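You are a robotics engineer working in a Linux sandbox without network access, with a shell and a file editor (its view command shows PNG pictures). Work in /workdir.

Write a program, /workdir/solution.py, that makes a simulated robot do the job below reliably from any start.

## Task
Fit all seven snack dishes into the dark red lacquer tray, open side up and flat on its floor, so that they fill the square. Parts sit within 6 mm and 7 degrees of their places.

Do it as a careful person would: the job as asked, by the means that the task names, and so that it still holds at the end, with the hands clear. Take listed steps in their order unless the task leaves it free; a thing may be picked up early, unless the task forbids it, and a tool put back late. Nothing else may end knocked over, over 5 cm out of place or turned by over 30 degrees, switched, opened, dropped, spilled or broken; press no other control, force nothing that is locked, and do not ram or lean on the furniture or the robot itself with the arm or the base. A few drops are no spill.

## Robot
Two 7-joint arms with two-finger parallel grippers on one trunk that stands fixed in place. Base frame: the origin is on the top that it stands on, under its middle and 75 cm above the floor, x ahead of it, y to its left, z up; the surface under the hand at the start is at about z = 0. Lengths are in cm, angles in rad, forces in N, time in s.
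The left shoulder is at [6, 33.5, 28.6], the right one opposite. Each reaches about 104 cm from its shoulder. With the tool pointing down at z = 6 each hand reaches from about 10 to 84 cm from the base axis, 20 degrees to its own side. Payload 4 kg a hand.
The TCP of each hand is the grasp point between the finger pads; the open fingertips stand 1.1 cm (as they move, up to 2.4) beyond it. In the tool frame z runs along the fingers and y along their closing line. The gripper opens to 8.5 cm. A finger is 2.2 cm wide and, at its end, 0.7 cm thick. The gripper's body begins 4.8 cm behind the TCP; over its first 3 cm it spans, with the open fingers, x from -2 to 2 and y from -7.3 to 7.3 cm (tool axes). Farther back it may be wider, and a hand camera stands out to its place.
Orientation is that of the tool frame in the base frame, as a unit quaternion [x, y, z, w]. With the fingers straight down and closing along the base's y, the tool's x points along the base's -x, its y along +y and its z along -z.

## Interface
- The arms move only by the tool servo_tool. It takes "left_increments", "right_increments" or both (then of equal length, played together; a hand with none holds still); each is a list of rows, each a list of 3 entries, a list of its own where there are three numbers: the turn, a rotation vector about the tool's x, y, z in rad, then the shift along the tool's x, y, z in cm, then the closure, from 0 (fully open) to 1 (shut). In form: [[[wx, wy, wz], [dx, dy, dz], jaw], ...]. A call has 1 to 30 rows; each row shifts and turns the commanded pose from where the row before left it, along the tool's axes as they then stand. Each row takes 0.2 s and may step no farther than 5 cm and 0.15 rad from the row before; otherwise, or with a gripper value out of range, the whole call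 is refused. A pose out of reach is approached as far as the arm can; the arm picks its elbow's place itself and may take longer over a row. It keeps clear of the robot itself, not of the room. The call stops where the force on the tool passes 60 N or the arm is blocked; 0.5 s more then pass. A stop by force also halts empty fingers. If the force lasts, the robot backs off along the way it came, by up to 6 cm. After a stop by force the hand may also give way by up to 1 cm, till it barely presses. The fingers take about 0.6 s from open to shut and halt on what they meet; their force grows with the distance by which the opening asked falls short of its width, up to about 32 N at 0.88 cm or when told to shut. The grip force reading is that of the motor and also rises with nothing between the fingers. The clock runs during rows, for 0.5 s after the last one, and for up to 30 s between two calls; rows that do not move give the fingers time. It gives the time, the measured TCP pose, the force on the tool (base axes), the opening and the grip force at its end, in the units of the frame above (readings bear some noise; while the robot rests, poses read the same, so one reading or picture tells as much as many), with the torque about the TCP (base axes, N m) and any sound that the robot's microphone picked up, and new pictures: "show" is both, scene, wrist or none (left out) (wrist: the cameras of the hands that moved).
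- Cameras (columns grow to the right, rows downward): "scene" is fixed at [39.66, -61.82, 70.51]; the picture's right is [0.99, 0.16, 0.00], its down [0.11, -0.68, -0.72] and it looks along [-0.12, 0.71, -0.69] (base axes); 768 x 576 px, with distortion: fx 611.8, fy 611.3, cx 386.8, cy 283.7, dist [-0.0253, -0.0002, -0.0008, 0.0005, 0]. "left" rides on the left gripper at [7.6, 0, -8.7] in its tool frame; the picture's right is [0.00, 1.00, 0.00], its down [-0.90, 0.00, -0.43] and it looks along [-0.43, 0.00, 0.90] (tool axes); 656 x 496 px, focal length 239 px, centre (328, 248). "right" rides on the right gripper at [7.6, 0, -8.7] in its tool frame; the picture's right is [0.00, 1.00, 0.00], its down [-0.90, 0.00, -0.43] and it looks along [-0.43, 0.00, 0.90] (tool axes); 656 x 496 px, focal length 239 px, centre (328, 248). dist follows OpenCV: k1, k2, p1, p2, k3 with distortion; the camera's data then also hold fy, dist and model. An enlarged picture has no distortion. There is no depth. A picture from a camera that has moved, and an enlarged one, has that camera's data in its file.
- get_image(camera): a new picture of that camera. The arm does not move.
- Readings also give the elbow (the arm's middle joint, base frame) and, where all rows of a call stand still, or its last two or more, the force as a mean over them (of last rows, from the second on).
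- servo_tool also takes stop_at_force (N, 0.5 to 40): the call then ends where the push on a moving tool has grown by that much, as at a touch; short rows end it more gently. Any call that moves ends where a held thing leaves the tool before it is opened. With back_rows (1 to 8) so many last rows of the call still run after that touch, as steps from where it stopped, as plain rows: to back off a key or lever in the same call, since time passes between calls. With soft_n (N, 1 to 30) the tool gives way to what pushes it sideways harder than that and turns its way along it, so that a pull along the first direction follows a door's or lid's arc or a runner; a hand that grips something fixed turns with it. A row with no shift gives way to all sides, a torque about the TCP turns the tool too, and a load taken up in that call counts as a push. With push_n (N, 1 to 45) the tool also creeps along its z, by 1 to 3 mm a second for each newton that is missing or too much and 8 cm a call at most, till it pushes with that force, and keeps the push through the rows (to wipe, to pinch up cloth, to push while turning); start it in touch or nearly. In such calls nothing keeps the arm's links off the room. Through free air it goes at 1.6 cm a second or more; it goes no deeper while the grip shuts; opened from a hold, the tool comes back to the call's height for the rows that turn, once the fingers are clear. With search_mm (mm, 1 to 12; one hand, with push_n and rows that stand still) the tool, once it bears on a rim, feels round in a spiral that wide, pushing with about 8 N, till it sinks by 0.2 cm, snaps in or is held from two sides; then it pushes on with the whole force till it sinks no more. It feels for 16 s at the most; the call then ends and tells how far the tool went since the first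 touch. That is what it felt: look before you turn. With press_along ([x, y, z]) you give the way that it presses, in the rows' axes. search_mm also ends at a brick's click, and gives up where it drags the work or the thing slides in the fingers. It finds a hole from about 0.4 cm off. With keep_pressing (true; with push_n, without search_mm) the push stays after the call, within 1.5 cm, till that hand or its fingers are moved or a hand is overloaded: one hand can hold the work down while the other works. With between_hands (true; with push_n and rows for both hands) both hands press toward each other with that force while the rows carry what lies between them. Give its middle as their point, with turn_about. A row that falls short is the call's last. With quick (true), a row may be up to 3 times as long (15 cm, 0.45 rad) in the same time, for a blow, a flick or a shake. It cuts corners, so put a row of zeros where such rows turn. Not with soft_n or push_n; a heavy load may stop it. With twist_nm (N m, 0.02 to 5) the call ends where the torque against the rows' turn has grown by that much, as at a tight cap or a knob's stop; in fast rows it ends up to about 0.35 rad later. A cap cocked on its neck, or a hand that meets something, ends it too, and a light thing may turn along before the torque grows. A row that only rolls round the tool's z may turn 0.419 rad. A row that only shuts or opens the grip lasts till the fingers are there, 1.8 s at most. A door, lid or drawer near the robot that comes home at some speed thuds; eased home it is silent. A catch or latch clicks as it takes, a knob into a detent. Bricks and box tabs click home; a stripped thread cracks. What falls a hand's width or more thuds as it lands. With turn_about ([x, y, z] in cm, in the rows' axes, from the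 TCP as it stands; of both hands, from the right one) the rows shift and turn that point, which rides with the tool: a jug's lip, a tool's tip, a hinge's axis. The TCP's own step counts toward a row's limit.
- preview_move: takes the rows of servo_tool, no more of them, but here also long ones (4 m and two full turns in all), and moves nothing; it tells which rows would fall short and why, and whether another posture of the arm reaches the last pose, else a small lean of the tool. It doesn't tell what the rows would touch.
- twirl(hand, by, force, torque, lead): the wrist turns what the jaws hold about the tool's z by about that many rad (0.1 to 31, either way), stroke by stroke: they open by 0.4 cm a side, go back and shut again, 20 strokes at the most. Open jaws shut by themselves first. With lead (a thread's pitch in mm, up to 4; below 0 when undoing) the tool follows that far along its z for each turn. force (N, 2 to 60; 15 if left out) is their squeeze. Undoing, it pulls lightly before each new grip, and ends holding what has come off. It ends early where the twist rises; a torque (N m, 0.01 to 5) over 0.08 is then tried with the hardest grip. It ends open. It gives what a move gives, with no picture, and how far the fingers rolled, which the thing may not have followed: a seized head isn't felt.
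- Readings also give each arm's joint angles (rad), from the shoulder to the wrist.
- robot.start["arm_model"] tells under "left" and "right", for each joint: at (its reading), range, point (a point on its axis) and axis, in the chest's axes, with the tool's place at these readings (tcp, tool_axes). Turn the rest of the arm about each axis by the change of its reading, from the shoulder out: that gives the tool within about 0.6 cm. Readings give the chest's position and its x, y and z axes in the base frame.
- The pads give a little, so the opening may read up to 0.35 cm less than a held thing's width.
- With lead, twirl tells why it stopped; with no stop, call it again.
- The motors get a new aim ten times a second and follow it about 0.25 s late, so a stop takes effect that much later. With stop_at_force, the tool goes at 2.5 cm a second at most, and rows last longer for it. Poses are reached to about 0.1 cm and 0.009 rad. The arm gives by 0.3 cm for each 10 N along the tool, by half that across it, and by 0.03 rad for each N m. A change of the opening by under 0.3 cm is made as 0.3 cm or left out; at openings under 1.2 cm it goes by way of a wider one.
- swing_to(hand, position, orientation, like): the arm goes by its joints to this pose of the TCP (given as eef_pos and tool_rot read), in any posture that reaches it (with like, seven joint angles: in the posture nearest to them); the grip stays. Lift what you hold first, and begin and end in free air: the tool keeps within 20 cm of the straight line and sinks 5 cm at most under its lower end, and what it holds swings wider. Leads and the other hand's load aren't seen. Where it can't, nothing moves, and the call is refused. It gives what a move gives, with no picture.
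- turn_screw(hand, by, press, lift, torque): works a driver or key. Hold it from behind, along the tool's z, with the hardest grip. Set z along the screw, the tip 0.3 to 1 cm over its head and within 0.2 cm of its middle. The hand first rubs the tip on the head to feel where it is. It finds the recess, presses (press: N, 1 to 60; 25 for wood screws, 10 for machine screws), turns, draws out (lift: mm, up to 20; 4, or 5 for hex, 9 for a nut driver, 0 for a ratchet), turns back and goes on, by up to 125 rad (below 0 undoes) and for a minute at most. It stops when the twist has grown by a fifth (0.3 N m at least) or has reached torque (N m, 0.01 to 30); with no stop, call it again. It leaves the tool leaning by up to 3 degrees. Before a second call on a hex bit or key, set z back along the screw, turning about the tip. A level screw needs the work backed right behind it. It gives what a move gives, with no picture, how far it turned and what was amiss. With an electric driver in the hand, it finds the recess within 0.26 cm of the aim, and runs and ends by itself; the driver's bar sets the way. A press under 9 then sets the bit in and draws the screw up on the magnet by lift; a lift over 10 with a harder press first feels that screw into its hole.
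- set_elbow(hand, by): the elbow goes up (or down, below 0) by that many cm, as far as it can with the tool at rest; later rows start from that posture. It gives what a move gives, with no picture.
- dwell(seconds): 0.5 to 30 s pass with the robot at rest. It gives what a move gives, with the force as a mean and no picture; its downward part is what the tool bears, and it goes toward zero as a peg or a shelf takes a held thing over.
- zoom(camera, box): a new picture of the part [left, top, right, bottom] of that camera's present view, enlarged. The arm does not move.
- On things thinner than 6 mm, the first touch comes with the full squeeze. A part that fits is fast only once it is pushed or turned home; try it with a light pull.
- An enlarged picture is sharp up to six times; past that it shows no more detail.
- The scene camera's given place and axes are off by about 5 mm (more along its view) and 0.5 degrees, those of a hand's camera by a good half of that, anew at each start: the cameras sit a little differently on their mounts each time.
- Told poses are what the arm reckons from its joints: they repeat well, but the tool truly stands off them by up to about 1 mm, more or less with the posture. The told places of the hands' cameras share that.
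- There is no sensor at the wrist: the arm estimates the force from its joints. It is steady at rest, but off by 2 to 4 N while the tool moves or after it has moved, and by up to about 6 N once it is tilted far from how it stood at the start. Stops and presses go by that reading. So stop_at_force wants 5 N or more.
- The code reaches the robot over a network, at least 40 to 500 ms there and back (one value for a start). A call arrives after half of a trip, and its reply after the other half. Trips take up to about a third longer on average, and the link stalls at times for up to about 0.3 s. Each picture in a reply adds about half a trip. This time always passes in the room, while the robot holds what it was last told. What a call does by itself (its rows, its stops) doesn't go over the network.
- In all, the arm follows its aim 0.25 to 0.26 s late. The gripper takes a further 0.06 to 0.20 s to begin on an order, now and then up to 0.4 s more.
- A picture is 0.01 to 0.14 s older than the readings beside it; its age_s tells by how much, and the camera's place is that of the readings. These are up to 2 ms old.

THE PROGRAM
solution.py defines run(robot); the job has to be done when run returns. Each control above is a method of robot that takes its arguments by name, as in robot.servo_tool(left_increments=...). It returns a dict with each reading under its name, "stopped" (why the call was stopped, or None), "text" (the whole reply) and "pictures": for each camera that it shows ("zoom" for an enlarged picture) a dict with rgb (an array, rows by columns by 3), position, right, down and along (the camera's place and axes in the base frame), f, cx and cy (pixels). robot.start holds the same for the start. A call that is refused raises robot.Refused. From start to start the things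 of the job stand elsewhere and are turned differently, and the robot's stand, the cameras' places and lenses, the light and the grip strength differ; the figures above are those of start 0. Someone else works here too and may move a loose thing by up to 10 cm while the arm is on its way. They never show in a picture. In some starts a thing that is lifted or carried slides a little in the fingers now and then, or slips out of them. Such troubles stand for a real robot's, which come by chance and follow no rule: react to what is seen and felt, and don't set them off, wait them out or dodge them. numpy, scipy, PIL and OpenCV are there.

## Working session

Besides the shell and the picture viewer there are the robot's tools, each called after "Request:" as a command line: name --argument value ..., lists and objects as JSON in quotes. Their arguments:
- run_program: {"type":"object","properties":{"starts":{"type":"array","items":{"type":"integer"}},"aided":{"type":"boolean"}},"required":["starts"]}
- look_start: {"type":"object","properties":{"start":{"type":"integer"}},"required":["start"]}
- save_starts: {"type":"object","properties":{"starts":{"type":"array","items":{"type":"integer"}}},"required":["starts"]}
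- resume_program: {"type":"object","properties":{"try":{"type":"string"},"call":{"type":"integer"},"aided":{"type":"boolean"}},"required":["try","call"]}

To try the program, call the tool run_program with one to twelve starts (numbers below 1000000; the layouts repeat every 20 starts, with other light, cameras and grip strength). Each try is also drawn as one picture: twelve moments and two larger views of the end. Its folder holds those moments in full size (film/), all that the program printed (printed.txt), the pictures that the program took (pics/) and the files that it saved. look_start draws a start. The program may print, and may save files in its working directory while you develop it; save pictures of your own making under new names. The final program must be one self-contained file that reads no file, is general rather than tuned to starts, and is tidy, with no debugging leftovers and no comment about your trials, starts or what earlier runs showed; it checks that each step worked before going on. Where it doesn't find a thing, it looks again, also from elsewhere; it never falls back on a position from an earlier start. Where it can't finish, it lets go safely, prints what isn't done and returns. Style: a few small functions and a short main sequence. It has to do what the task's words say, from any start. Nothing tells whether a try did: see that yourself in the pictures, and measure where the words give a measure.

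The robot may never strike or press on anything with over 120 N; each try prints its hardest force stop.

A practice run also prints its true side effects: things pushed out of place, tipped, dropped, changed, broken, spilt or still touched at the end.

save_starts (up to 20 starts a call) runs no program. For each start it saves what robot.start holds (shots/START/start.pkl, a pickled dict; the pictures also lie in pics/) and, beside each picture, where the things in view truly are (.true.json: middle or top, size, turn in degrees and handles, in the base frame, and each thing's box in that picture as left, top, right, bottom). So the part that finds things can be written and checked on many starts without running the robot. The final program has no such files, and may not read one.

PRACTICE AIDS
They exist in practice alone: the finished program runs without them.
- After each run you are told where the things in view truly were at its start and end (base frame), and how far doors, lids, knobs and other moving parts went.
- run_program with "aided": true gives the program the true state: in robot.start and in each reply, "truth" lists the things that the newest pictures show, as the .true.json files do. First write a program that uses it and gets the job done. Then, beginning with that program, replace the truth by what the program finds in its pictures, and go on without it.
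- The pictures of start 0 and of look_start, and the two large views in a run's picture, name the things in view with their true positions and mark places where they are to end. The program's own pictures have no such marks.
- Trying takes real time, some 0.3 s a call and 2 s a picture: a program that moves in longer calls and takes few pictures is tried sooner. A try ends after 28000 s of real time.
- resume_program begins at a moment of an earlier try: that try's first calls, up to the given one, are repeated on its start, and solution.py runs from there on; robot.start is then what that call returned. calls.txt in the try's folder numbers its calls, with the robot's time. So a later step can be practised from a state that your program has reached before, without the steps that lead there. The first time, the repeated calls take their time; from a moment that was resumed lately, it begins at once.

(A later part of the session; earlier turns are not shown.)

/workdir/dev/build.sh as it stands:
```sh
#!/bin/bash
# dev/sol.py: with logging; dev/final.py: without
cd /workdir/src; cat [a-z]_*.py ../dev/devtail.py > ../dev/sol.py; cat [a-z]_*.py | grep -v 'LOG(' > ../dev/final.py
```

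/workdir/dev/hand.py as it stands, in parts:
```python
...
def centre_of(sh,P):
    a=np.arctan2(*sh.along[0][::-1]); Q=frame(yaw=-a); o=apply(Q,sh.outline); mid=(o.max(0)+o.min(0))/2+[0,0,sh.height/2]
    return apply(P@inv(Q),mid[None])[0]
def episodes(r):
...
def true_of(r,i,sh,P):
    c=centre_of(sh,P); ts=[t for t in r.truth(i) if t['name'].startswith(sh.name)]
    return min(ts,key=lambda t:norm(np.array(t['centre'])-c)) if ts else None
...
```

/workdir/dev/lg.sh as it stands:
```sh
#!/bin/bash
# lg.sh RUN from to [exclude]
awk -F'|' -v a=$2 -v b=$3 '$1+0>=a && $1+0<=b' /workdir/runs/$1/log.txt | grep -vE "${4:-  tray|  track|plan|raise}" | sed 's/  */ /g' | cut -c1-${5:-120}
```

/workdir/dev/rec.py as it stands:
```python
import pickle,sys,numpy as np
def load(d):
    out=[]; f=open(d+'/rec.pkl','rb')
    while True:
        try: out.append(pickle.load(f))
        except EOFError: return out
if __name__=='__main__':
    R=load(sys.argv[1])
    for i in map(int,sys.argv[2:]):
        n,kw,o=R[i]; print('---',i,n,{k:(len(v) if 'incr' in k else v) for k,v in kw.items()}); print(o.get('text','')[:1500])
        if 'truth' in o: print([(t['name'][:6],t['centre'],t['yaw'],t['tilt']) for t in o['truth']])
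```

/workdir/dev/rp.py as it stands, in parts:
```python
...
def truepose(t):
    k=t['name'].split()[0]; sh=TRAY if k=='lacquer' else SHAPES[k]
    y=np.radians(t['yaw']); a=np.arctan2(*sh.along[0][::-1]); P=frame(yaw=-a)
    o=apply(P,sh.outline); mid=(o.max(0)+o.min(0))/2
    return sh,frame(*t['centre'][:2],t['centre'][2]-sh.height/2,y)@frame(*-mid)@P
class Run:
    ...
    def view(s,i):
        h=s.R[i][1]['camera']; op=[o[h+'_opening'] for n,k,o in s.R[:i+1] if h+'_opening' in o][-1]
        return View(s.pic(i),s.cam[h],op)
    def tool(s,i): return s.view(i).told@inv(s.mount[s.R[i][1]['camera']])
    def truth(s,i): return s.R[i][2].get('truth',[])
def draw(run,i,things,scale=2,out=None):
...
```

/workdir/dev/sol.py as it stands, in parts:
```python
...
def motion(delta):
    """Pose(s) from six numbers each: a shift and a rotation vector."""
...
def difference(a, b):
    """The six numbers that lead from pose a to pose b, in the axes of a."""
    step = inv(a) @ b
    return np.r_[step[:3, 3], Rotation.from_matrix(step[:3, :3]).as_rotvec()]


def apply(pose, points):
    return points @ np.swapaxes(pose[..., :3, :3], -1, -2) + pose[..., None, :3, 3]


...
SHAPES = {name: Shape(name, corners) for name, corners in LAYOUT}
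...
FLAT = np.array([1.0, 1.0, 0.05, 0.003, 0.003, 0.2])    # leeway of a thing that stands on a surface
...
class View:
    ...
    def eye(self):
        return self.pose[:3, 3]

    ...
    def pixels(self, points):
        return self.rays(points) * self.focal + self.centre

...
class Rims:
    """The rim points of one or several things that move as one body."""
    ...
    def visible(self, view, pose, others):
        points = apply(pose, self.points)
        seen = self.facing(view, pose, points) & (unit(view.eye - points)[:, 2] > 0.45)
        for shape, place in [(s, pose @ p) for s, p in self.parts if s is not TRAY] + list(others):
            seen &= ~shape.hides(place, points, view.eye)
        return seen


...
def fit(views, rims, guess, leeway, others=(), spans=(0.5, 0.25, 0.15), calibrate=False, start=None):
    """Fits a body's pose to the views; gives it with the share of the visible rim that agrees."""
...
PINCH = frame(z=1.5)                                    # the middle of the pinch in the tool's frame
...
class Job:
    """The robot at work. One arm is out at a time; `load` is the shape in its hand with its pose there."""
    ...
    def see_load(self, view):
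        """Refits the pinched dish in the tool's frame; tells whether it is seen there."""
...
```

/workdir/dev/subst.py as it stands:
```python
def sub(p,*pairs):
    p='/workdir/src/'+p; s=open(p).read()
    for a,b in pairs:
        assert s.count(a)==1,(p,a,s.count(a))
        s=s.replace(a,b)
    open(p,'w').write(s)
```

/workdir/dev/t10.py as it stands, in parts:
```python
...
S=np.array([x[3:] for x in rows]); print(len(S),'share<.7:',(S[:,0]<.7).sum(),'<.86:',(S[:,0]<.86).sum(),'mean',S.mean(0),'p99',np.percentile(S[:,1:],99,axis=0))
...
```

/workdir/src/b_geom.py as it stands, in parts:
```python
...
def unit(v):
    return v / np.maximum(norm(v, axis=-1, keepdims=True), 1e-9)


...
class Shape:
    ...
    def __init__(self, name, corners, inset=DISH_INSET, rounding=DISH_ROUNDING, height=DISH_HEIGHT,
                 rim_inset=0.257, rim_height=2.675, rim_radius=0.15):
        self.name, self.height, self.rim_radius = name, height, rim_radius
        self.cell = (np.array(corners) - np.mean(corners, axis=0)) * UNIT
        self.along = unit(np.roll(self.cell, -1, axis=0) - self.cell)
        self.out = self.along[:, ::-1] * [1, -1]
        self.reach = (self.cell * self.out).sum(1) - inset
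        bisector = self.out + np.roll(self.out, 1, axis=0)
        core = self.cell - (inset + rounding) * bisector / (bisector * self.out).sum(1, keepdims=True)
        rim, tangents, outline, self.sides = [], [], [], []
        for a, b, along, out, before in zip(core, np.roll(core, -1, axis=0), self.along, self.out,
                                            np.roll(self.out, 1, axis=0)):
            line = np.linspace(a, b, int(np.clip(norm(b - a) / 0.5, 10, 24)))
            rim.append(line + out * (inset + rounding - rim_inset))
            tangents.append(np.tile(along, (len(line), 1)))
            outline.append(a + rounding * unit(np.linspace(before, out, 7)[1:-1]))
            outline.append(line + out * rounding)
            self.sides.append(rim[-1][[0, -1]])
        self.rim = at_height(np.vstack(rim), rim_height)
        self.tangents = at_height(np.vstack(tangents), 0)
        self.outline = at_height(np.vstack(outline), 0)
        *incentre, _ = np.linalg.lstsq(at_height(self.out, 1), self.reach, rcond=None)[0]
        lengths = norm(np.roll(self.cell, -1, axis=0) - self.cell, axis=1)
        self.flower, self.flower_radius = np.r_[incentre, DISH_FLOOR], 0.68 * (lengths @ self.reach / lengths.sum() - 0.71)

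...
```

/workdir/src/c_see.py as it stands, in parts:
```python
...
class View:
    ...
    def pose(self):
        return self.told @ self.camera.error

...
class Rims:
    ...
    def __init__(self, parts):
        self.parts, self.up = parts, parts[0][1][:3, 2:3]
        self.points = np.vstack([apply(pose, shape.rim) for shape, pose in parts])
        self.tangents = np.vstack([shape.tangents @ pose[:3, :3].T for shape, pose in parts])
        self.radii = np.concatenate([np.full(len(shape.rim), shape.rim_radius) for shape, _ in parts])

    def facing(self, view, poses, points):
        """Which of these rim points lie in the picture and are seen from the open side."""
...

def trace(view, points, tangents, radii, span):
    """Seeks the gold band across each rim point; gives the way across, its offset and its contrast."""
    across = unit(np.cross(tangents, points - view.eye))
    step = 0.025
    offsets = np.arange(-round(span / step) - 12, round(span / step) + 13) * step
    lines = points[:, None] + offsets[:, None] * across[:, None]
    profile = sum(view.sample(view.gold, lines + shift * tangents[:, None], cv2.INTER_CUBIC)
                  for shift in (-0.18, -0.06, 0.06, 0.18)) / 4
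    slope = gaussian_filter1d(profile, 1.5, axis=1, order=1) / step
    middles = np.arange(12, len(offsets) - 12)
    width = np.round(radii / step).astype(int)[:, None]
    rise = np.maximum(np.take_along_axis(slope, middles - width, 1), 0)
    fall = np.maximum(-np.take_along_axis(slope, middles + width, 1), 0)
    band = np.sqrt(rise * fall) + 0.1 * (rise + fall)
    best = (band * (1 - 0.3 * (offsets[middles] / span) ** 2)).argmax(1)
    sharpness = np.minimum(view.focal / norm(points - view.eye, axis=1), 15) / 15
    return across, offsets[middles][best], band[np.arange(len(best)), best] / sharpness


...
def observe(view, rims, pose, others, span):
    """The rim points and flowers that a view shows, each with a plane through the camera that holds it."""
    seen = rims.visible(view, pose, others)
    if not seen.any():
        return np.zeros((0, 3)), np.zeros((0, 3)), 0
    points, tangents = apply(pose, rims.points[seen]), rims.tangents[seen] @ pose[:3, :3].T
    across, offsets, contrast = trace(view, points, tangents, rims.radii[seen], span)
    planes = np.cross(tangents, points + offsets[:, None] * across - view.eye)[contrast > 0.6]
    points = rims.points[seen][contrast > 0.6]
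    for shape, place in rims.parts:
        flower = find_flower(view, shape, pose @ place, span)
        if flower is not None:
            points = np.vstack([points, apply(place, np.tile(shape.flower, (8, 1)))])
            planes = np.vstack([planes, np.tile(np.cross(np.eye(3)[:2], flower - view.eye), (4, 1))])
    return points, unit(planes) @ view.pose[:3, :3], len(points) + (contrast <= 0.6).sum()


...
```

View /workdir/dev/m.png

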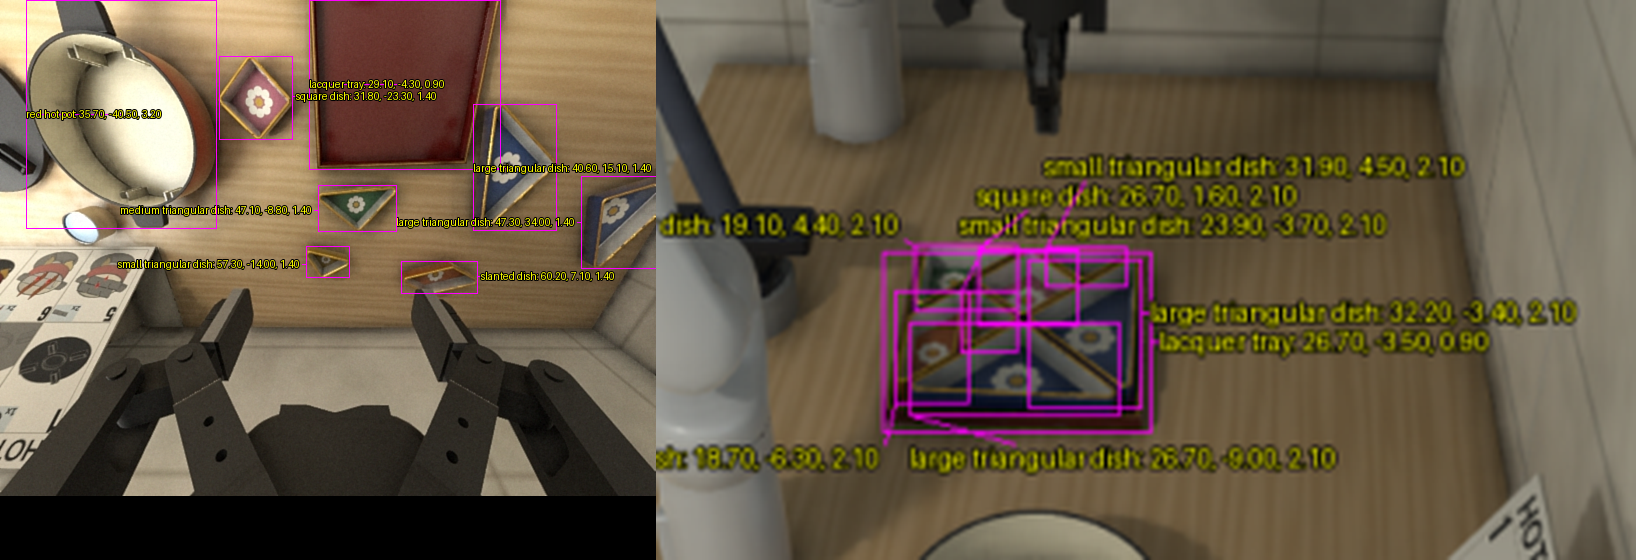

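```bash
cd /workdir/dev; ./lg.sh 013_start1 30 75 "  tray|  track|raise" 200; echo; ./lg.sh 013_start19 78 110
```

```text
33|62 gripped 0.350 [ 0.044 -0.018 -0.036 0.001 -0.002 -0. ]
35|63 held 0.933 [-0.025 -0.018 0.111 0.011 0.01 0.002] 
35|63 seat [ 8.801 -5.308] 0.305
38|69 held 0.733 [ 0.048 0.017 0.16 -0.008 -0.026 -0.002] 
38|69 line up [ 0.01 -0.172 0.65 0.019 0.036 0.009] [-0.1 -0.015 0.003 0. 0.001 -0.003]
40|71 held 0.857 [-0.067 -0.022 0.057 0.038 0.033 0.003] 
40|71 line up [ 0.212 -0.046 0.116 -0.046 -0.059 -0.005] [-0.077 0.046 -0.048 0.003 0.001 -0.003]
42|72 held 0.938 [ 0.058 0.021 0.177 -0.015 -0.028 -0.003] 
42|72 line up [-0.223 0.026 -0.113 0.053 0.061 0.006] [-0.152 0.055 0.029 0.001 -0. -0.001]
44|73 held 0.857 [-0.065 -0.019 0.051 0.04 0.033 0.003] 
44|73 line up [ 0.204 -0.045 0.133 -0.055 -0.061 -0.005] [-0.096 0.004 0.024 -0.002 -0.001 -0.003]
46|75 held 0.824 [ 0.056 0.02 0.165 -0.011 -0.03 -0.002] 
46|75 line up [-0.235 0.04 -0.104 0.051 0.063 0.005] [-0.162 -0.024 0.013 0.001 -0. -0.001]
48|76 held 0.857 [-0.072 -0.028 0.041 0.043 0.029 0.003] 
48|76 line up [ 0.254 -0.015 0.13 -0.054 -0.059 -0.006] [-0.091 0.013 0.055 -0.003 0.001 -0.001]
50|78 put aside [12. 6. 0.] 1.571
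53|82 held 1.000 [ 0.049 0.02 0.127 -0.005 -0.022 -0.003] 
54|86 STOPPED servo_tool stopped in row 16 (right hand): the force on the tool changed by as much as was asked; the commanded pose now lies on the row's line, as far along as the tool got
54|86 lose small [11.812 5.959 -0.11 ]
61|96 found small [11.881 5.96 0. ] 1.574 1.000
61|96 plan [(7.5), (8.5), (7.8), (7.6)] [('small', 3, 'r', (0.7)), ('large', 0, 'r', (1.4)), ('large', 1, 'l', (1.4)), ('medium', 2, 'l', (0.7)), ('square', 5, 'l', (1.1)), ('small', 4, 'l', (0.5)), (
61|96 transfer small 3 right 45 0.736 False
69|108 gripped 0.350 [-0.019 0.037 0.002 0.002 0.004 0.001]
71|110 held 1.000 [-0.017 0.034 0.068 0.032 0.013 -0.002] 
71|110 seat [ 8.801 -5.308] 0.305
73|112 held 1.000 [ 0.055 0.014 0.117 0.028 -0.032 0.001] 
73|112 line up [-0.153 0.078 0.66 0.004 0.046 -0.001] [-0.011 -0.026 -0.026 0. -0.002 -0.003]
75|113 held 0.957 [ 0.057 0.008 0.075 0.028 -0.028 0.005] 
75|113 line up [ 0.011 -0.009 0.045 0.001 -0.004 -0.005] [-0.041 -0.009 -0.017 -0.003 -0.001 -0.003]

81|146 gripped 0.360 [-0.014 0.034 -0.041 -0.001 -0.004 -0.003]
83|148 held 1.000 [-0.018 0.022 0.088 0.002 -0.001 -0. ] 
83|148 seat [-7.026 -0.07 ] 0.335
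84|151 STOPPED servo_tool stopped in row 8 (left hand): the held thing left the tool; the commanded pose is now the meas
85|152 lose large [31.49 9.982 4.608]
91|161 found large [34.059 15.699 0. ] 1.890 1.000
91|161 transfer small 3 left 25 0.725 False
99|175 gripped 0.360 [-0.063 -0.002 -0.092 -0.001 -0.001 -0.004]
101|177 held 1.000 [ 0.011 0.006 0.669 -0.003 -0.03 -0.002] SLID
101|177 seat [ 8.818 -5.248] 0.267
104|183 held 0.963 [ 0.09 0.01 0.924 -0.01 -0.073 0.003] 
104|183 line up [-0.229 0.176 0.446 0.006 0.042 -0.006] [ 0.065 0.098 -0.035 -0.002 0.001 -0.003]
106|185 held 0.963 [ 0.099 0.012 0.912 -0.006 -0.074 0.009] 
106|185 line up [-0.048 -0.033 0.01 -0.003 0.002 -0.006] [ 0.045 0.055 -0.02 -0.007 -0.003 -0. ]
108|190 STOPPED servo_tool stopped in row 11 (left hand): the force on the tool changed by as much as was asked; the com
109|190 held 1.000 [ 0.071 0.015 0.947 -0. -0.064 0.007] 
109|190 down [-0.068 -0.09 -0.026 -0.002 -0.007 0.003] 0.698
```

```bash
cd /workdir/dev; cat rp.py; cat hand.py; cat h3.py; ls ../runs/013_start1/pics | head -50 | tr '\n' ' '
```

```text
"""replay helpers: views and truth of a run"""
from lib import *
from rec import load
import sol
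from sol import *
sol.LOG=lambda *a:None
import re,os
def truepose(t):
    k=t['name'].split()[0]; sh=TRAY if k=='lacquer' else SHAPES[k]
    y=np.radians(t['yaw']); a=np.arctan2(*sh.along[0][::-1]); P=frame(yaw=-a)
    o=apply(P,sh.outline); mid=(o.max(0)+o.min(0))/2
    return sh,frame(*t['centre'][:2],t['centre'][2]-sh.height/2,y)@frame(*-mid)@P
class Run:
    def __init__(s,d):
        s.d=d if '/' in d else '/workdir/runs/'+d; s.R=load(s.d); s.log=open(s.d+'/log.txt').read()
        s.cam={h:Camera() for h in('left','right')}
        for m in re.finditer(r'calibrate (\w+) \S+ \[.*?\] \[(.*?)\]',s.log): s.cam[m[1]].error=motion([float(x) for x in m[2].split()])
        fs=[f for f in sorted(glob.glob(s.d+'/pics/*.png'),key=lambda f:int(os.path.basename(f).split('_')[0])) if not os.path.basename(f).startswith('000')]
        idx=[i for i,r in enumerate(s.R) if r[0] in('get_image','zoom')]
        s.file=dict(zip(idx,fs))
        st=s.R[0][2]; s.mount={}
        for h in s.cam:
            P=frame(*st[h+'_eef_pos']); P[:3,:3]=Rotation.from_quat(st[h+'_tool_rot']).as_matrix()
            s.mount[h]=inv(P)@View(dict(st['pictures'][h],rgb=np.zeros((20,20,3),np.uint8)),Camera(),8).told
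    def pic(s,i):
        p=dict(list(s.R[i][2]['pictures'].values())[0]); p['rgb']=cv2.imread(s.file[i])[:,:,::-1].copy(); return p
    def view(s,i):
        h=s.R[i][1]['camera']; op=[o[h+'_opening'] for n,k,o in s.R[:i+1] if h+'_opening' in o][-1]
        return View(s.pic(i),s.cam[h],op)
    def tool(s,i): return s.view(i).told@inv(s.mount[s.R[i][1]['camera']])
    def truth(s,i): return s.R[i][2].get('truth',[])
def draw(run,i,things,scale=2,out=None):
    v=run.view(i); im=cv2.resize(run.pic(i)['rgb'][:,:,::-1],None,fx=scale,fy=scale,interpolation=cv2.INTER_CUBIC)
    for k,(sh,p) in enumerate(things):
        P=apply(p,sh.rim); vis=Rims([(sh,np.eye(4))]).visible(v,p,[])
        for u,ok in zip((v.pixels(P)+.5)*scale-.5,vis):
            if abs(u).max()<5000: cv2.circle(im,tuple(np.round(u*16).astype(int)),16,[(255,0,0),(0,255,0),(255,0,255)][k%3] if ok else (0,0,255),-1,cv2.LINE_AA,4)
    if out: cv2.imwrite(out,im)
    return im
"""in-hand test set: python3 hand.py RUN..."""
from rp import *
import sys,pickle
def toolpose(o,h):
    P=frame(*o[h+'_eef_pos']); P[:3,:3]=Rotation.from_quat(o[h+'_tool_rot']).as_matrix(); return P
def centre_of(sh,P):
    a=np.arctan2(*sh.along[0][::-1]); Q=frame(yaw=-a); o=apply(Q,sh.outline); mid=(o.max(0)+o.min(0))/2+[0,0,sh.height/2]
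    return apply(P@inv(Q),mid[None])[0]
def episodes(r):
    eps=[]; jaw={'left':.79,'right':.79}; last=None; cur=None
    for i,(n,k,o) in enumerate(r.R):
        if n=='get_image':
            last=i
            if cur is not None and k['camera']==cur['hand']: cur['views'].append(i)
        if n=='servo_tool' and 'refused' not in o:
            h='left' if 'left_increments' in k else 'right'; j=k[h+'_increments'][-1][2]
            if j==1 and jaw[h]<1:
                T=toolpose(o,h); ds=[t for t in r.truth(last) if 'dish' in t['name']]
                t=min(ds,key=lambda t:abs(truepose(t)[0].distance(truepose(t)[1],T[None,:3,3])[0]+.15)+.05*norm(np.array(t['centre'])-T[:3,3]))
                sh,P=truepose(t); P,s=fit([r.view(last)],Rims([(sh,np.eye(4))]),P,FLAT)
                cur=dict(hand=h,shape=sh.name,held=inv(T)@P,views=[],at=i); eps.append(cur)
            if j<1 or (o.get('stopped') and 'left the tool' in o['stopped']): cur=None
            jaw[h]=j
    return eps
def true_of(r,i,sh,P):
    c=centre_of(sh,P); ts=[t for t in r.truth(i) if t['name'].startswith(sh.name)]
    return min(ts,key=lambda t:norm(np.array(t['centre'])-c)) if ts else None
if __name__=='__main__':
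    for d in sys.argv[1:]:
        r=Run(d); eps=episodes(r); pickle.dump(eps,open(f'eps_{d}.pkl','wb'))
        for e in eps:
            sh=SHAPES[e['shape']]; s=''
            for i in e['views']:
                T=r.tool(i); P=T@e['held']; t=true_of(r,i,sh,P)
                if t: s+=f" {i}:{((np.array(t['centre'])-centre_of(sh,P))@T[:3,:3]).round(1)}t{t['tilt']}"
            print(d,e['at'],e['shape'],e['held'][:3,3].round(1),s)
from h2 import *
for lee in (PINCHED,[.1,.08,.5,.05,.03,.015],[.1,.05,.5,.03,.02,.015]): evaluate(single(lee,1.5))
evaluate(single(PINCHED,1.5),1)
000_left.json 000_left.png 000_right.json 000_right.png 000_scene.json 000_scene.png 009_right.json 009_right.png 011_right.json 011_right.png 015_right.json 015_right.png 018_right.json 018_right.png 022_right.json 022_right.png 026_right.json 026_right.png 031_right.json 031_right.png 034_right.json 034_right.png 036_right.json 036_right.png 039_right.json 039_right.png 045_right.json 045_right.png 049_right.json 049_right.png 051_right.json 051_right.png 053_right.json 053_right.png 055_right.json 055_right.png 058_right.json 058_right.png 060_right.json 060_right.png 066_right.json 066_right.png 072_right.json 072_right.png 076_right.json 076_right.png 080_right.json 080_right.png 082_right.json 082_right.png 
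```

```bash
cd /workdir/dev; cat h2.py; cat > k1.py <<'E'
from hand import *
r=Run('013_start1'); eps=episodes(r); e=eps[0]; sh=SHAPES[e['shape']]; print(e['views'])
ims=[]
for i,d in ((40,[-0.067,-0.022,0.057,0.038,0.033,0.003]),(42,[0.058,0.021,0.177,-0.015,-0.028,-0.003]),(44,[-0.065,-0.019,0.051,0.04,0.033,0.003])):
    T=r.tool(i); P=T@PINCH@motion(d)@inv(PINCH)@e['held']; t=true_of(r,i,sh,P); print(i,t['centre'],t['tilt'],centre_of(sh,P),np.degrees(np.arccos(P[2,2])))
    a=draw(r,i,[(sh,P)],4); b=draw(r,i,[],4); g=cv2.resize(np.clip(r.view(i).gold*200+30,0,255).astype(np.uint8),None,fx=4,fy=4)
    c=r.view(i).pixels(P[None,:3,3])[0]*4; x,y=int(c[0])-250,int(c[1])-350
    ims.append(np.hstack([m[y:y+520,x:x+500] for m in (b,a,cv2.cvtColor(g,cv2.COLOR_GRAY2BGR))]))
cv2.imwrite('m.png',np.vstack(ims[:2]))
E
python3 k1.py
```

```text
from hand import *
np.set_printoptions(precision=2,suppress=True,linewidth=200)
DATA=[]
for d in os.environ.get('RUNS','008_start0 008_start2 008_start4 008_start17').split():
    r=Run(d)
    for e in pickle.load(open(f'eps_{d}.pkl','rb')):
        sh=SHAPES[e['shape']]
        DATA.append((d,e,sh,[(i,r.view(i),r.tool(i),true_of(r,i,sh,r.tool(i)@e['held'])) for i in e['views'] if 0.2<r.view(i).opening<.6 and true_of(r,i,sh,r.tool(i)@e['held'])]))
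def evaluate(est,verbose=False):
    E=[]
    for d,e,sh,V in DATA:
        st={}
        for i,v,T,t in V:
            P,s,note=est(st,sh,e['held'],v,T)
            err=np.r_[(centre_of(sh,P)-t['centre'])@T[:3,:3],np.degrees(np.arccos(P[2,2]))-t['tilt']]
            E.append(np.r_[err,s])
            if verbose and (verbose>1 or abs(err[2])>.25 or abs(err[0])>.2 or abs(err[1])>.2 or abs(err[3])>2.5 or s<.85): print(d,i,sh.name,err,round(s,2),note)
    E=np.array(E); print('rms',np.sqrt((E[:,:4]**2).mean(0)),'max',abs(E[:,:4]).max(0),'share',E[:,4].mean().round(3),E[:,4].min().round(2))
def single(lee,pz=1.6,spans=(.5,.25,.15)):
    def est(st,sh,held,v,T):
        piv=frame(z=pz); rims=Rims([(sh,inv(piv)@held)]); T=T@piv
        last=T@st.get('d',np.eye(4))
        guesses=[last]+promising([v],rims,T@motion([[0,0,z,a,b,0] for z,a,b in product(np.linspace(0,1.6,9),np.linspace(-.3,.3,7),np.linspace(-.3,.3,7))]),2)
        p,s=max((fit([v],rims,T,np.array(lee),spans=spans,start=g) for g in guesses),key=lambda x:x[1]-.02*norm(difference(last,x[0])))
        st['d']=inv(T)@p
        return p@inv(piv)@held,s,difference(T,p)
    return est
if __name__=='__main__':
    for lee in ([.04,.05,.04,.05,.01,.01],[.04,.05,.4,.05,.01,.01],[.05,.05,.4,.1,.03,.01],[.1,.05,.4,.1,.05,.01],[.3,.05,.4,.1,.1,.01]):
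        print(lee,end=' '); evaluate(single(lee))
    evaluate(single([.05,.05,.4,.1,.03,.01]),1)
[35, 38, 40, 42, 44, 46, 48, 53]
40 [23.6, 1.8, 5.6] 2 [23.42232602  1.91135407  5.50147571] 4.45752607371497
42 [23.6, 1.7, 5.5] 3 [23.40071284  1.72795194  5.32463418] 4.591183060892802
44 [23.7, 1.9, 5.6] 2 [23.45253777  1.97579162  5.43813424] 4.618953407211441
```

View /workdir/dev/m.png

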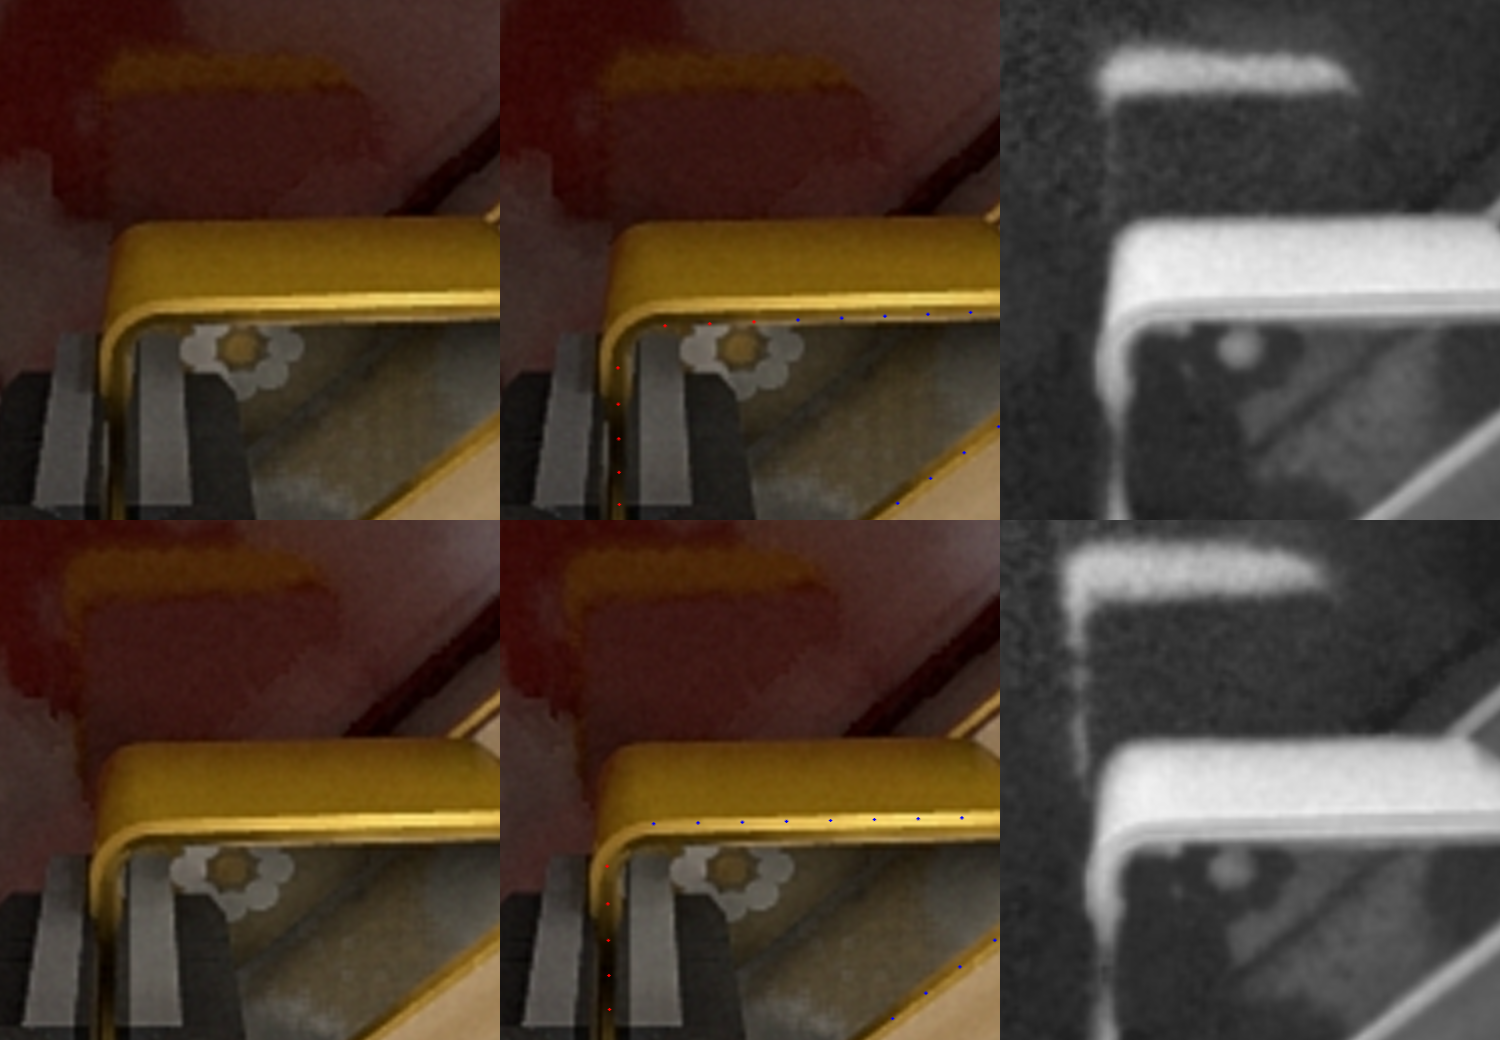

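```bash
cd /workdir/dev; cat t10.py; python3 hand.py 013_start1 013_start16 013_start18 013_start19 013_start2 013_start4 > /dev/null; cat > h4.py <<'E'
from hand import *
np.set_printoptions(precision=2,suppress=True,linewidth=200)
class J:
    load_pose=Job.load_pose; see_load=Job.see_load
class A: pass
def evaluate(runs,only=None,verbose=False):
    E=[];names=[];jit=[]
    for d in runs:
        r=Run(d)
        for e in pickle.load(open(f'eps_{d}.pkl','rb')):
            sh=SHAPES[e['shape']]
            if only and sh.name not in only: continue
            j=J(); j.arm=A(); j.gripped=e['held']; j.load=sh,e['held']; prev=None
            for i in e['views']:
                v=r.view(i); T=r.tool(i); t=true_of(r,i,sh,T@e['held'])
                if not(.2<v.opening<.6 and t): continue
                j.arm.pose=T; S=[]; sol.LOG=lambda *a:S.append(a); j.see_load(v); s=S[0][1]; P=j.load_pose()
                err=np.r_[(centre_of(sh,P)-t['centre'])@T[:3,:3],np.degrees(np.arccos(P[2,2]))-t['tilt']]
                dj=np.zeros(6) if prev is None else difference(prev,j.load[1]); prev=j.load[1]
                E.append(np.r_[err,s,np.degrees(norm(dj[3:]))]); names.append(sh.name)
                if verbose and (abs(err[2])>.3 or abs(err[0])>.3 or abs(err[1])>.3 or abs(err[3])>2.5 or s<.8): print(d,i,sh.name,err,round(s,2),S[0][2])
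    E=np.array(E); names=np.array(names)
    for n in sorted(set(names)):
        F=E[names==n]; print(n,len(F),'rms',np.sqrt((F[:,:4]**2).mean(0)),'max',abs(F[:,:4]).max(0),'share',F[:,4].mean().round(3),F[:,4].min().round(2),'jitter',np.percentile(F[:,5],[50,75,90,100]))
RUNS='008_start0 008_start2 008_start4 008_start17 013_start1 013_start16 013_start18 013_start19 013_start2 013_start4'.split()
if __name__=='__main__': evaluate(RUNS,sys.argv[1:],True)
E
time python3 h4.py
```

```text
"""regression: fit every flat thing from its true pose in recorded views"""
from rp import *
import sys
np.set_printoptions(precision=3,suppress=True,linewidth=200)
rows=[]
for d in sys.argv[1:]:
    r=Run(d); first=int(re.findall(r'(\d+)\|\d+ calibrate',r.log)[0])
    for i in list(r.file):
        if i<first: continue
        v=r.view(i)
        if not abs(v.camera.error-np.eye(4)).max(): continue
        TT=[(truepose(t),t) for t in r.truth(i) if 'dish' in t['name'] or 'tray' in t['name']]
        for (sh,P),t in TT:
            if t['tilt']>0 or P[2,3]>1 or sh is TRAY: continue
            others=[x for x,u in TT if u is not t and x[0] is not TRAY]; rims=Rims([(sh,np.eye(4))])
            if rims.visible(v,P,others).mean()<.5 or norm(v.eye[:2]-P[:2,3])>max(.88*v.eye[2],18): continue
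            p,s=fit([v],rims,P,FLAT,others,FINE if P[2,3]>.3 else (.5,.25,.15)); e=difference(P,p)
            rows.append((d,i,sh.name,s,norm(e[:2]),abs(e[5])))
S=np.array([x[3:] for x in rows]); print(len(S),'share<.7:',(S[:,0]<.7).sum(),'<.86:',(S[:,0]<.86).sum(),'mean',S.mean(0),'p99',np.percentile(S[:,1:],99,axis=0))
print([(x[0][3:],x[1],x[2],round(x[3],2)) for x in rows if x[3]<.7][:30])
008_start0 51 slanted [-0.08  0.01  0.19 -3.13] 1.0 [-0.1  -0.01  0.02  0.01  0.    0.  ]
008_start0 83 small [ 0.01  0.05  0.09 -1.55] 0.74 [ 0.01  0.13  0.46 -0.03 -0.01 -0.01]
008_start2 47 large [-0.03 -0.08  0.16 -2.9 ] 1.0 [-0.16 -0.03  0.51 -0.03  0.01 -0.01]
008_start2 51 large [-0.02 -0.1   0.1   2.59] 1.0 [-0.1  -0.02  0.45 -0.03  0.02 -0.01]
008_start2 54 large [-0.01 -0.1   0.05  2.74] 0.98 [-0.09 -0.02  0.44 -0.03  0.01 -0.01]
008_start4 121 small [-0.09 -0.04  0.75  2.88] 0.93 [ 0.06  0.03  0.48  0.1   0.   -0.01]
013_start1 38 small [0.01 0.22 0.23 4.22] 0.76 [ 0.19  0.08  0.19 -0.04 -0.07 -0.01]
013_start1 44 small [-0.24  0.12  0.18  2.52] 0.86 [-0.07 -0.02  0.07  0.04  0.03  0.  ]
013_start1 48 small [-0.19  0.05  0.21  2.56] 0.86 [-0.07 -0.02  0.07  0.04  0.03  0.  ]
013_start1 75 small [ 0.04 -0.08  0.14 -2.67] 0.96 [ 0.06  0.01  0.1   0.03 -0.03  0.  ]
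013_start18 69 small [-0.09  0.05 -0.08 -0.09] 0.79 [ 0.08 -0.01 -0.08  0.01 -0.03  0.01]
013_start18 111 small [-0.07 -0.23  0.07  1.69] 0.73 [ 0.09 -0.04  0.11  0.02 -0.04  0.  ]
013_start18 116 small [-0.07 -0.22  0.04 -2.65] 0.73 [ 0.11 -0.05  0.08  0.01 -0.05  0.01]
013_start4 176 large [-0.01  0.04 -0.04  4.03] 0.91 [ 0.01 -0.08  0.21 -0.07  0.01  0.01]
large 76 rms [0.11 0.08 0.08 0.98] max [0.28 0.18 0.21 4.03] share 0.996 0.91 jitter [0.27 0.52 1.13 3.93]
medium 41 rms [0.11 0.08 0.08 0.78] max [0.2  0.18 0.18 1.74] share 0.995 0.89 jitter [ 0.28  0.54  0.86 14.4 ]
slanted 40 rms [0.11 0.08 0.11 1.05] max [0.24 0.16 0.23 3.13] share 0.996 0.97 jitter [0.36 0.82 1.14 2.02]
small 87 rms [0.11 0.08 0.12 1.37] max [0.26 0.23 0.75 4.22] share 0.95 0.73 jitter [0.67 1.5  2.81 7.22]
square 36 rms [0.14 0.06 0.08 0.62] max [0.22 0.17 0.19 1.24] share 0.996 0.93 jitter [0.17 0.44 0.85 1.19]
real	0m21.239s
user	0m20.750s
sys	0m0.614s
```

```bash
cd /workdir/dev; python3 t10.py 013_start1 013_start18 013_start4 012_start14 009_start3; python3 - <<'E'
from subst import sub
sub('b_geom.py',
("rim, tangents, outline, self.sides = [], [], [], []","rim, tangents, outline, self.sides = [], [], [], []"),
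)
sub('c_see.py',
("""        self.radii = np.concatenate([np.full(len(shape.rim), shape.rim_radius) for shape, _ in parts])
""","""        self.radii = np.concatenate([np.full(len(shape.rim), shape.rim_radius) for shape, _ in parts])
        self.yellow = np.concatenate([np.full(len(shape.rim), shape.name == "small") for shape, _ in parts])
"""),
('''def trace(view, points, tangents, radii, span):
    """Seeks the gold band across each rim point; gives the way across, its offset and its contrast."""
''','''def trace(view, points, tangents, radii, merged, span):
    """Seeks the gold band across each rim point; gives the way across, its offset and its contrast.

    Where the band is `merged` with a yellow wall outside it, only its inner edge counts.
    """
'''),
("    band = np.sqrt(rise * fall) + 0.1 * (rise + fall)\n","    band = np.where(merged[:, None], fall, np.sqrt(rise * fall) + 0.1 * (rise + fall))\n"),
("""    across, offsets, contrast = trace(view, points, tangents, rims.radii[seen], span)
""","""    outside = np.cross(unit(view.eye - points), tangents) @ (pose[:3, :3] @ rims.up)[:, 0] > 0.05
    across, offsets, contrast = trace(view, points, tangents, rims.radii[seen], rims.yellow[seen] & outside, span)
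"""))
E
./build.sh; python3 h4.py small;  python3 t10.py 013_start1 013_start18 013_start4 012_start14 009_start3
```

```text
650 share<.7: 7 <.86: 40 mean [0.972 0.115 0.006] p99 [0.285 0.023]
[('_start4', 195, 'small', np.float64(0.0)), ('_start4', 200, 'small', np.float64(0.7)), ('_start14', 82, 'small', np.float64(0.0)), ('_start14', 254, 'small', np.float64(0.68)), ('_start14', 254, 'slanted', np.float64(0.69)), ('_start14', 262, 'small', np.float64(0.68)), ('_start14', 264, 'square', np.float64(0.69))]
013_start1 71 small [-0.07 -0.1   0.16  3.02] 1.0 [-0.04  0.05  0.14  0.05  0.02 -0.01]
013_start16 51 small [ 0.12 -0.07 -0.04  3.71] 1.0 [-0.09  0.1   0.02  0.04  0.05 -0.02]
small 87 rms [0.14 0.07 0.1  1.16] max [0.29 0.21 0.24 3.71] share 0.976 0.87 jitter [0.42 0.87 1.35 3.06]
650 share<.7: 4 <.86: 56 mean [0.965 0.115 0.006] p99 [0.288 0.023]
[('_start4', 195, 'small', np.float64(0.0)), ('_start14', 82, 'small', np.float64(0.0)), ('_start14', 254, 'slanted', np.float64(0.69)), ('_start14', 264, 'square', np.float64(0.69))]
```

```bash
cd /workdir/dev; cat > k2.py <<'E'
from rp import *
import sys
rows=[]
for d in sys.argv[1:]:
    r=Run(d); first=int(re.findall(r'(\d+)\|\d+ calibrate',r.log)[0])
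    for i in list(r.file):
        if i<first: continue
        v=r.view(i)
        if not abs(v.camera.error-np.eye(4)).max(): continue
        TT=[(truepose(t),t) for t in r.truth(i) if 'dish' in t['name']]
        for (sh,P),t in TT:
            if t['tilt']>0 or P[2,3]>.3: continue
            others=[x for x,u in TT if u is not t]; rims=Rims([(sh,np.eye(4))])
            if rims.visible(v,P,others).mean()<.9 or norm(v.eye[:2]-P[:2,3])>max(.88*v.eye[2],18): continue
            p,s=fit([v],rims,P,FLAT,others)
            pts=apply(p,rims.points); tan=rims.tangents@p[:3,:3].T
            o=np.cross(unit(v.eye-pts),tan)[:,2]
            _,a,c=trace(v,pts,tan,rims.radii,np.ones(len(pts),bool),.2)
            _,b,c2=trace(v,pts,tan,rims.radii,np.zeros(len(pts),bool),.2)
            for k in range(len(pts)): rows.append((list(SHAPES).index(sh.name),o[k],norm(pts[k]-v.eye),a[k],b[k],c[k],c2[k]))
R=np.array(rows); np.set_printoptions(precision=3,suppress=True)
for n,name in enumerate(SHAPES):
    for lo,hi in((0,16),(16,24),(24,50)):
        print(name,lo,end=': ')
        for a,b in((-1,-.2),(-.2,.05),(.05,.2),(.2,1)):
            m=(R[:,0]==n)&(R[:,1]>a)&(R[:,1]<=b)&(R[:,2]>lo)&(R[:,2]<hi)
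            print(m.sum(),R[m,3:5].mean(0) if m.any() else '',np.median(R[m,5:],0).round(1) if m.any() else '',end=' | ')
        print()
E
python3 k2.py 013_start1 013_start18 013_start4 013_start16 013_start2 013_start19
```

```text
large 0: 0   | 25 [0.035 0.007] [3.5 3.2] | 6 [0.004 0.   ] [4.5 3.8] | 0   | 
large 16: 228 [0.018 0.012] [3.4 3.3] | 271 [0.029 0.009] [3.7 3.6] | 40 [0.052 0.009] [4.5 3.9] | 23 [0.018 0.004] [4.4 4.2] | 
large 24: 399 [0.044 0.005] [3.3 3.1] | 82 [0.073 0.008] [3.7 2.7] | 69 [0.104 0.006] [4. 3.] | 187 [0.064 0.004] [4.3 3.2] | 
medium 0: 0   | 8 [0.025 0.019] [3.1 3.7] | 0   | 12 [0.042 0.021] [3.  3.4] | 
medium 16: 45 [-0.018  0.013] [4.7 3.9] | 37 [0.014 0.007] [3.6 4.2] | 18 [0.026 0.013] [3.  3.4] | 33 [0.022 0.008] [2.8 3.3] | 
medium 24: 126 [ 0.047 -0.001] [2.6 2.4] | 30 [0.027 0.013] [4.  4.1] | 51 [0.116 0.012] [2.6 2.4] | 99 [ 0.102 -0.008] [2.7 2.3] | 
small 0: 0   | 5 [0.02  0.015] [1.9 2.1] | 5 [-0.005  0.015] [1.7 1.9] | 8 [0.031 0.009] [1.8 1.8] | 
small 16: 202 [-0.003  0.023] [3.6 3.8] | 48 [0.037 0.02 ] [3.1 3.7] | 64 [0.041 0.007] [2.  2.2] | 171 [0.035 0.007] [2.9 1.9] | 
small 24: 226 [0.044 0.026] [2.9 2.7] | 95 [0.059 0.025] [2.6 2.9] | 24 [0.12  0.017] [2.3 1.8] | 142 [ 0.052 -0.049] [2.8 2.1] | 
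square 0: 0   | 0   | 0   | 0   | 
square 16: 72 [0.013 0.01 ] [3.4 3.6] | 55 [0.032 0.018] [4.1 4. ] | 11 [0.066 0.03 ] [3.4 3.1] | 33 [0.003 0.003] [3.2 3.5] | 
square 24: 170 [0.028 0.005] [4.9 4.1] | 33 [ 0.051 -0.001] [4.4 3.9] | 11 [ 0.095 -0.005] [3.8 2.7] | 143 [0.037 0.004] [4.6 4.7] | 
slanted 0: 28 [0.009 0.013] [4.4 4.4] | 0   | 30 [0.082 0.009] [2.5 2.9] | 29 [ 0.047 -0.003] [3.3 2.9] | 
slanted 16: 154 [0.002 0.012] [4.4 4.3] | 17 [0.012 0.019] [3.6 3.6] | 81 [0.069 0.016] [2.8 3. ] | 44 [ 0.017 -0.005] [3.3 2.9] | 
slanted 24: 114 [0.03  0.007] [3.2 2.9] | 191 [0.044 0.006] [3.  2.9] | 56 [0.125 0.01 ] [3.1 2.4] | 36 [ 0.051 -0.008] [3.1 2.8] | 
```

```bash
cd /workdir/dev; python3 - <<'E'
from subst import sub
sub('c_see.py',
("""    sharpness = np.minimum(view.focal / norm(points - view.eye, axis=1), 15) / 15
    return across, offsets[middles][best], band[np.arange(len(best)), best] / sharpness
""","""    pixel = norm(points - view.eye, axis=1) / view.focal
    return across, offsets[middles][best] - 0.6 * pixel * merged, band[np.arange(len(best)), best] * np.maximum(15 * pixel, 1)
"""))
E
./build.sh; python3 h4.py small;  python3 t10.py 013_start1 013_start18 013_start4 012_start14 009_start3
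cat > k3.py <<'E'
from rp import *
ims=[]
for d,i in (('013_start4',195),('012_start14',82)):
    r=Run(d); TT=[truepose(t) for t in r.truth(i) if 'small' in t['name']]; print([t for t in r.truth(i) if 'small' in t['name']])
    ims.append(draw(r,i,TT,1.3))
cv2.imwrite('m.png',np.hstack(ims))
E
python3 k3.py
```

```text
013_start16 51 small [ 0.14 -0.07 -0.07  2.98] 1.0 [-0.07  0.09 -0.    0.04  0.04 -0.01]
small 87 rms [0.13 0.07 0.1  0.97] max [0.27 0.22 0.25 2.98] share 0.978 0.87 jitter [0.42 0.85 1.31 2.59]
650 share<.7: 5 <.86: 34 mean [0.974 0.113 0.006] p99 [0.252 0.025]
[('_start4', 195, 'small', np.float64(0.0)), ('_start14', 82, 'small', np.float64(0.0)), ('_start14', 254, 'slanted', np.float64(0.69)), ('_start14', 262, 'small', np.float64(0.68)), ('_start14', 264, 'square', np.float64(0.69))]
[{'name': 'small triangular dish', 'centre': [15.6, -12.9, 2.1], 'size': [7.8, 4.6, 2.8], 'yaw': 3.0, 'tilt': 0, 'foot_top_z': [0.7, 3.5]}, {'name': 'small triangular dish', 'centre': [23.3, -4.2, 2.1], 'size': [7.8, 4.6, 2.8], 'yaw': 94.0, 'tilt': 0, 'foot_top_z': [0.7, 3.5]}]
[{'name': 'small triangular dish', 'centre': [11.6, -19.8, 1.4], 'size': [7.8, 4.6, 2.8], 'yaw': 10.0, 'tilt': 0, 'foot_top_z': [0.0, 2.8]}, {'name': 'small triangular dish', 'centre': [54.5, -8.4, 1.4], 'size': [7.8, 4.6, 2.8], 'yaw': -144.0, 'tilt': 0, 'foot_top_z': [0.0, 2.8]}]
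```

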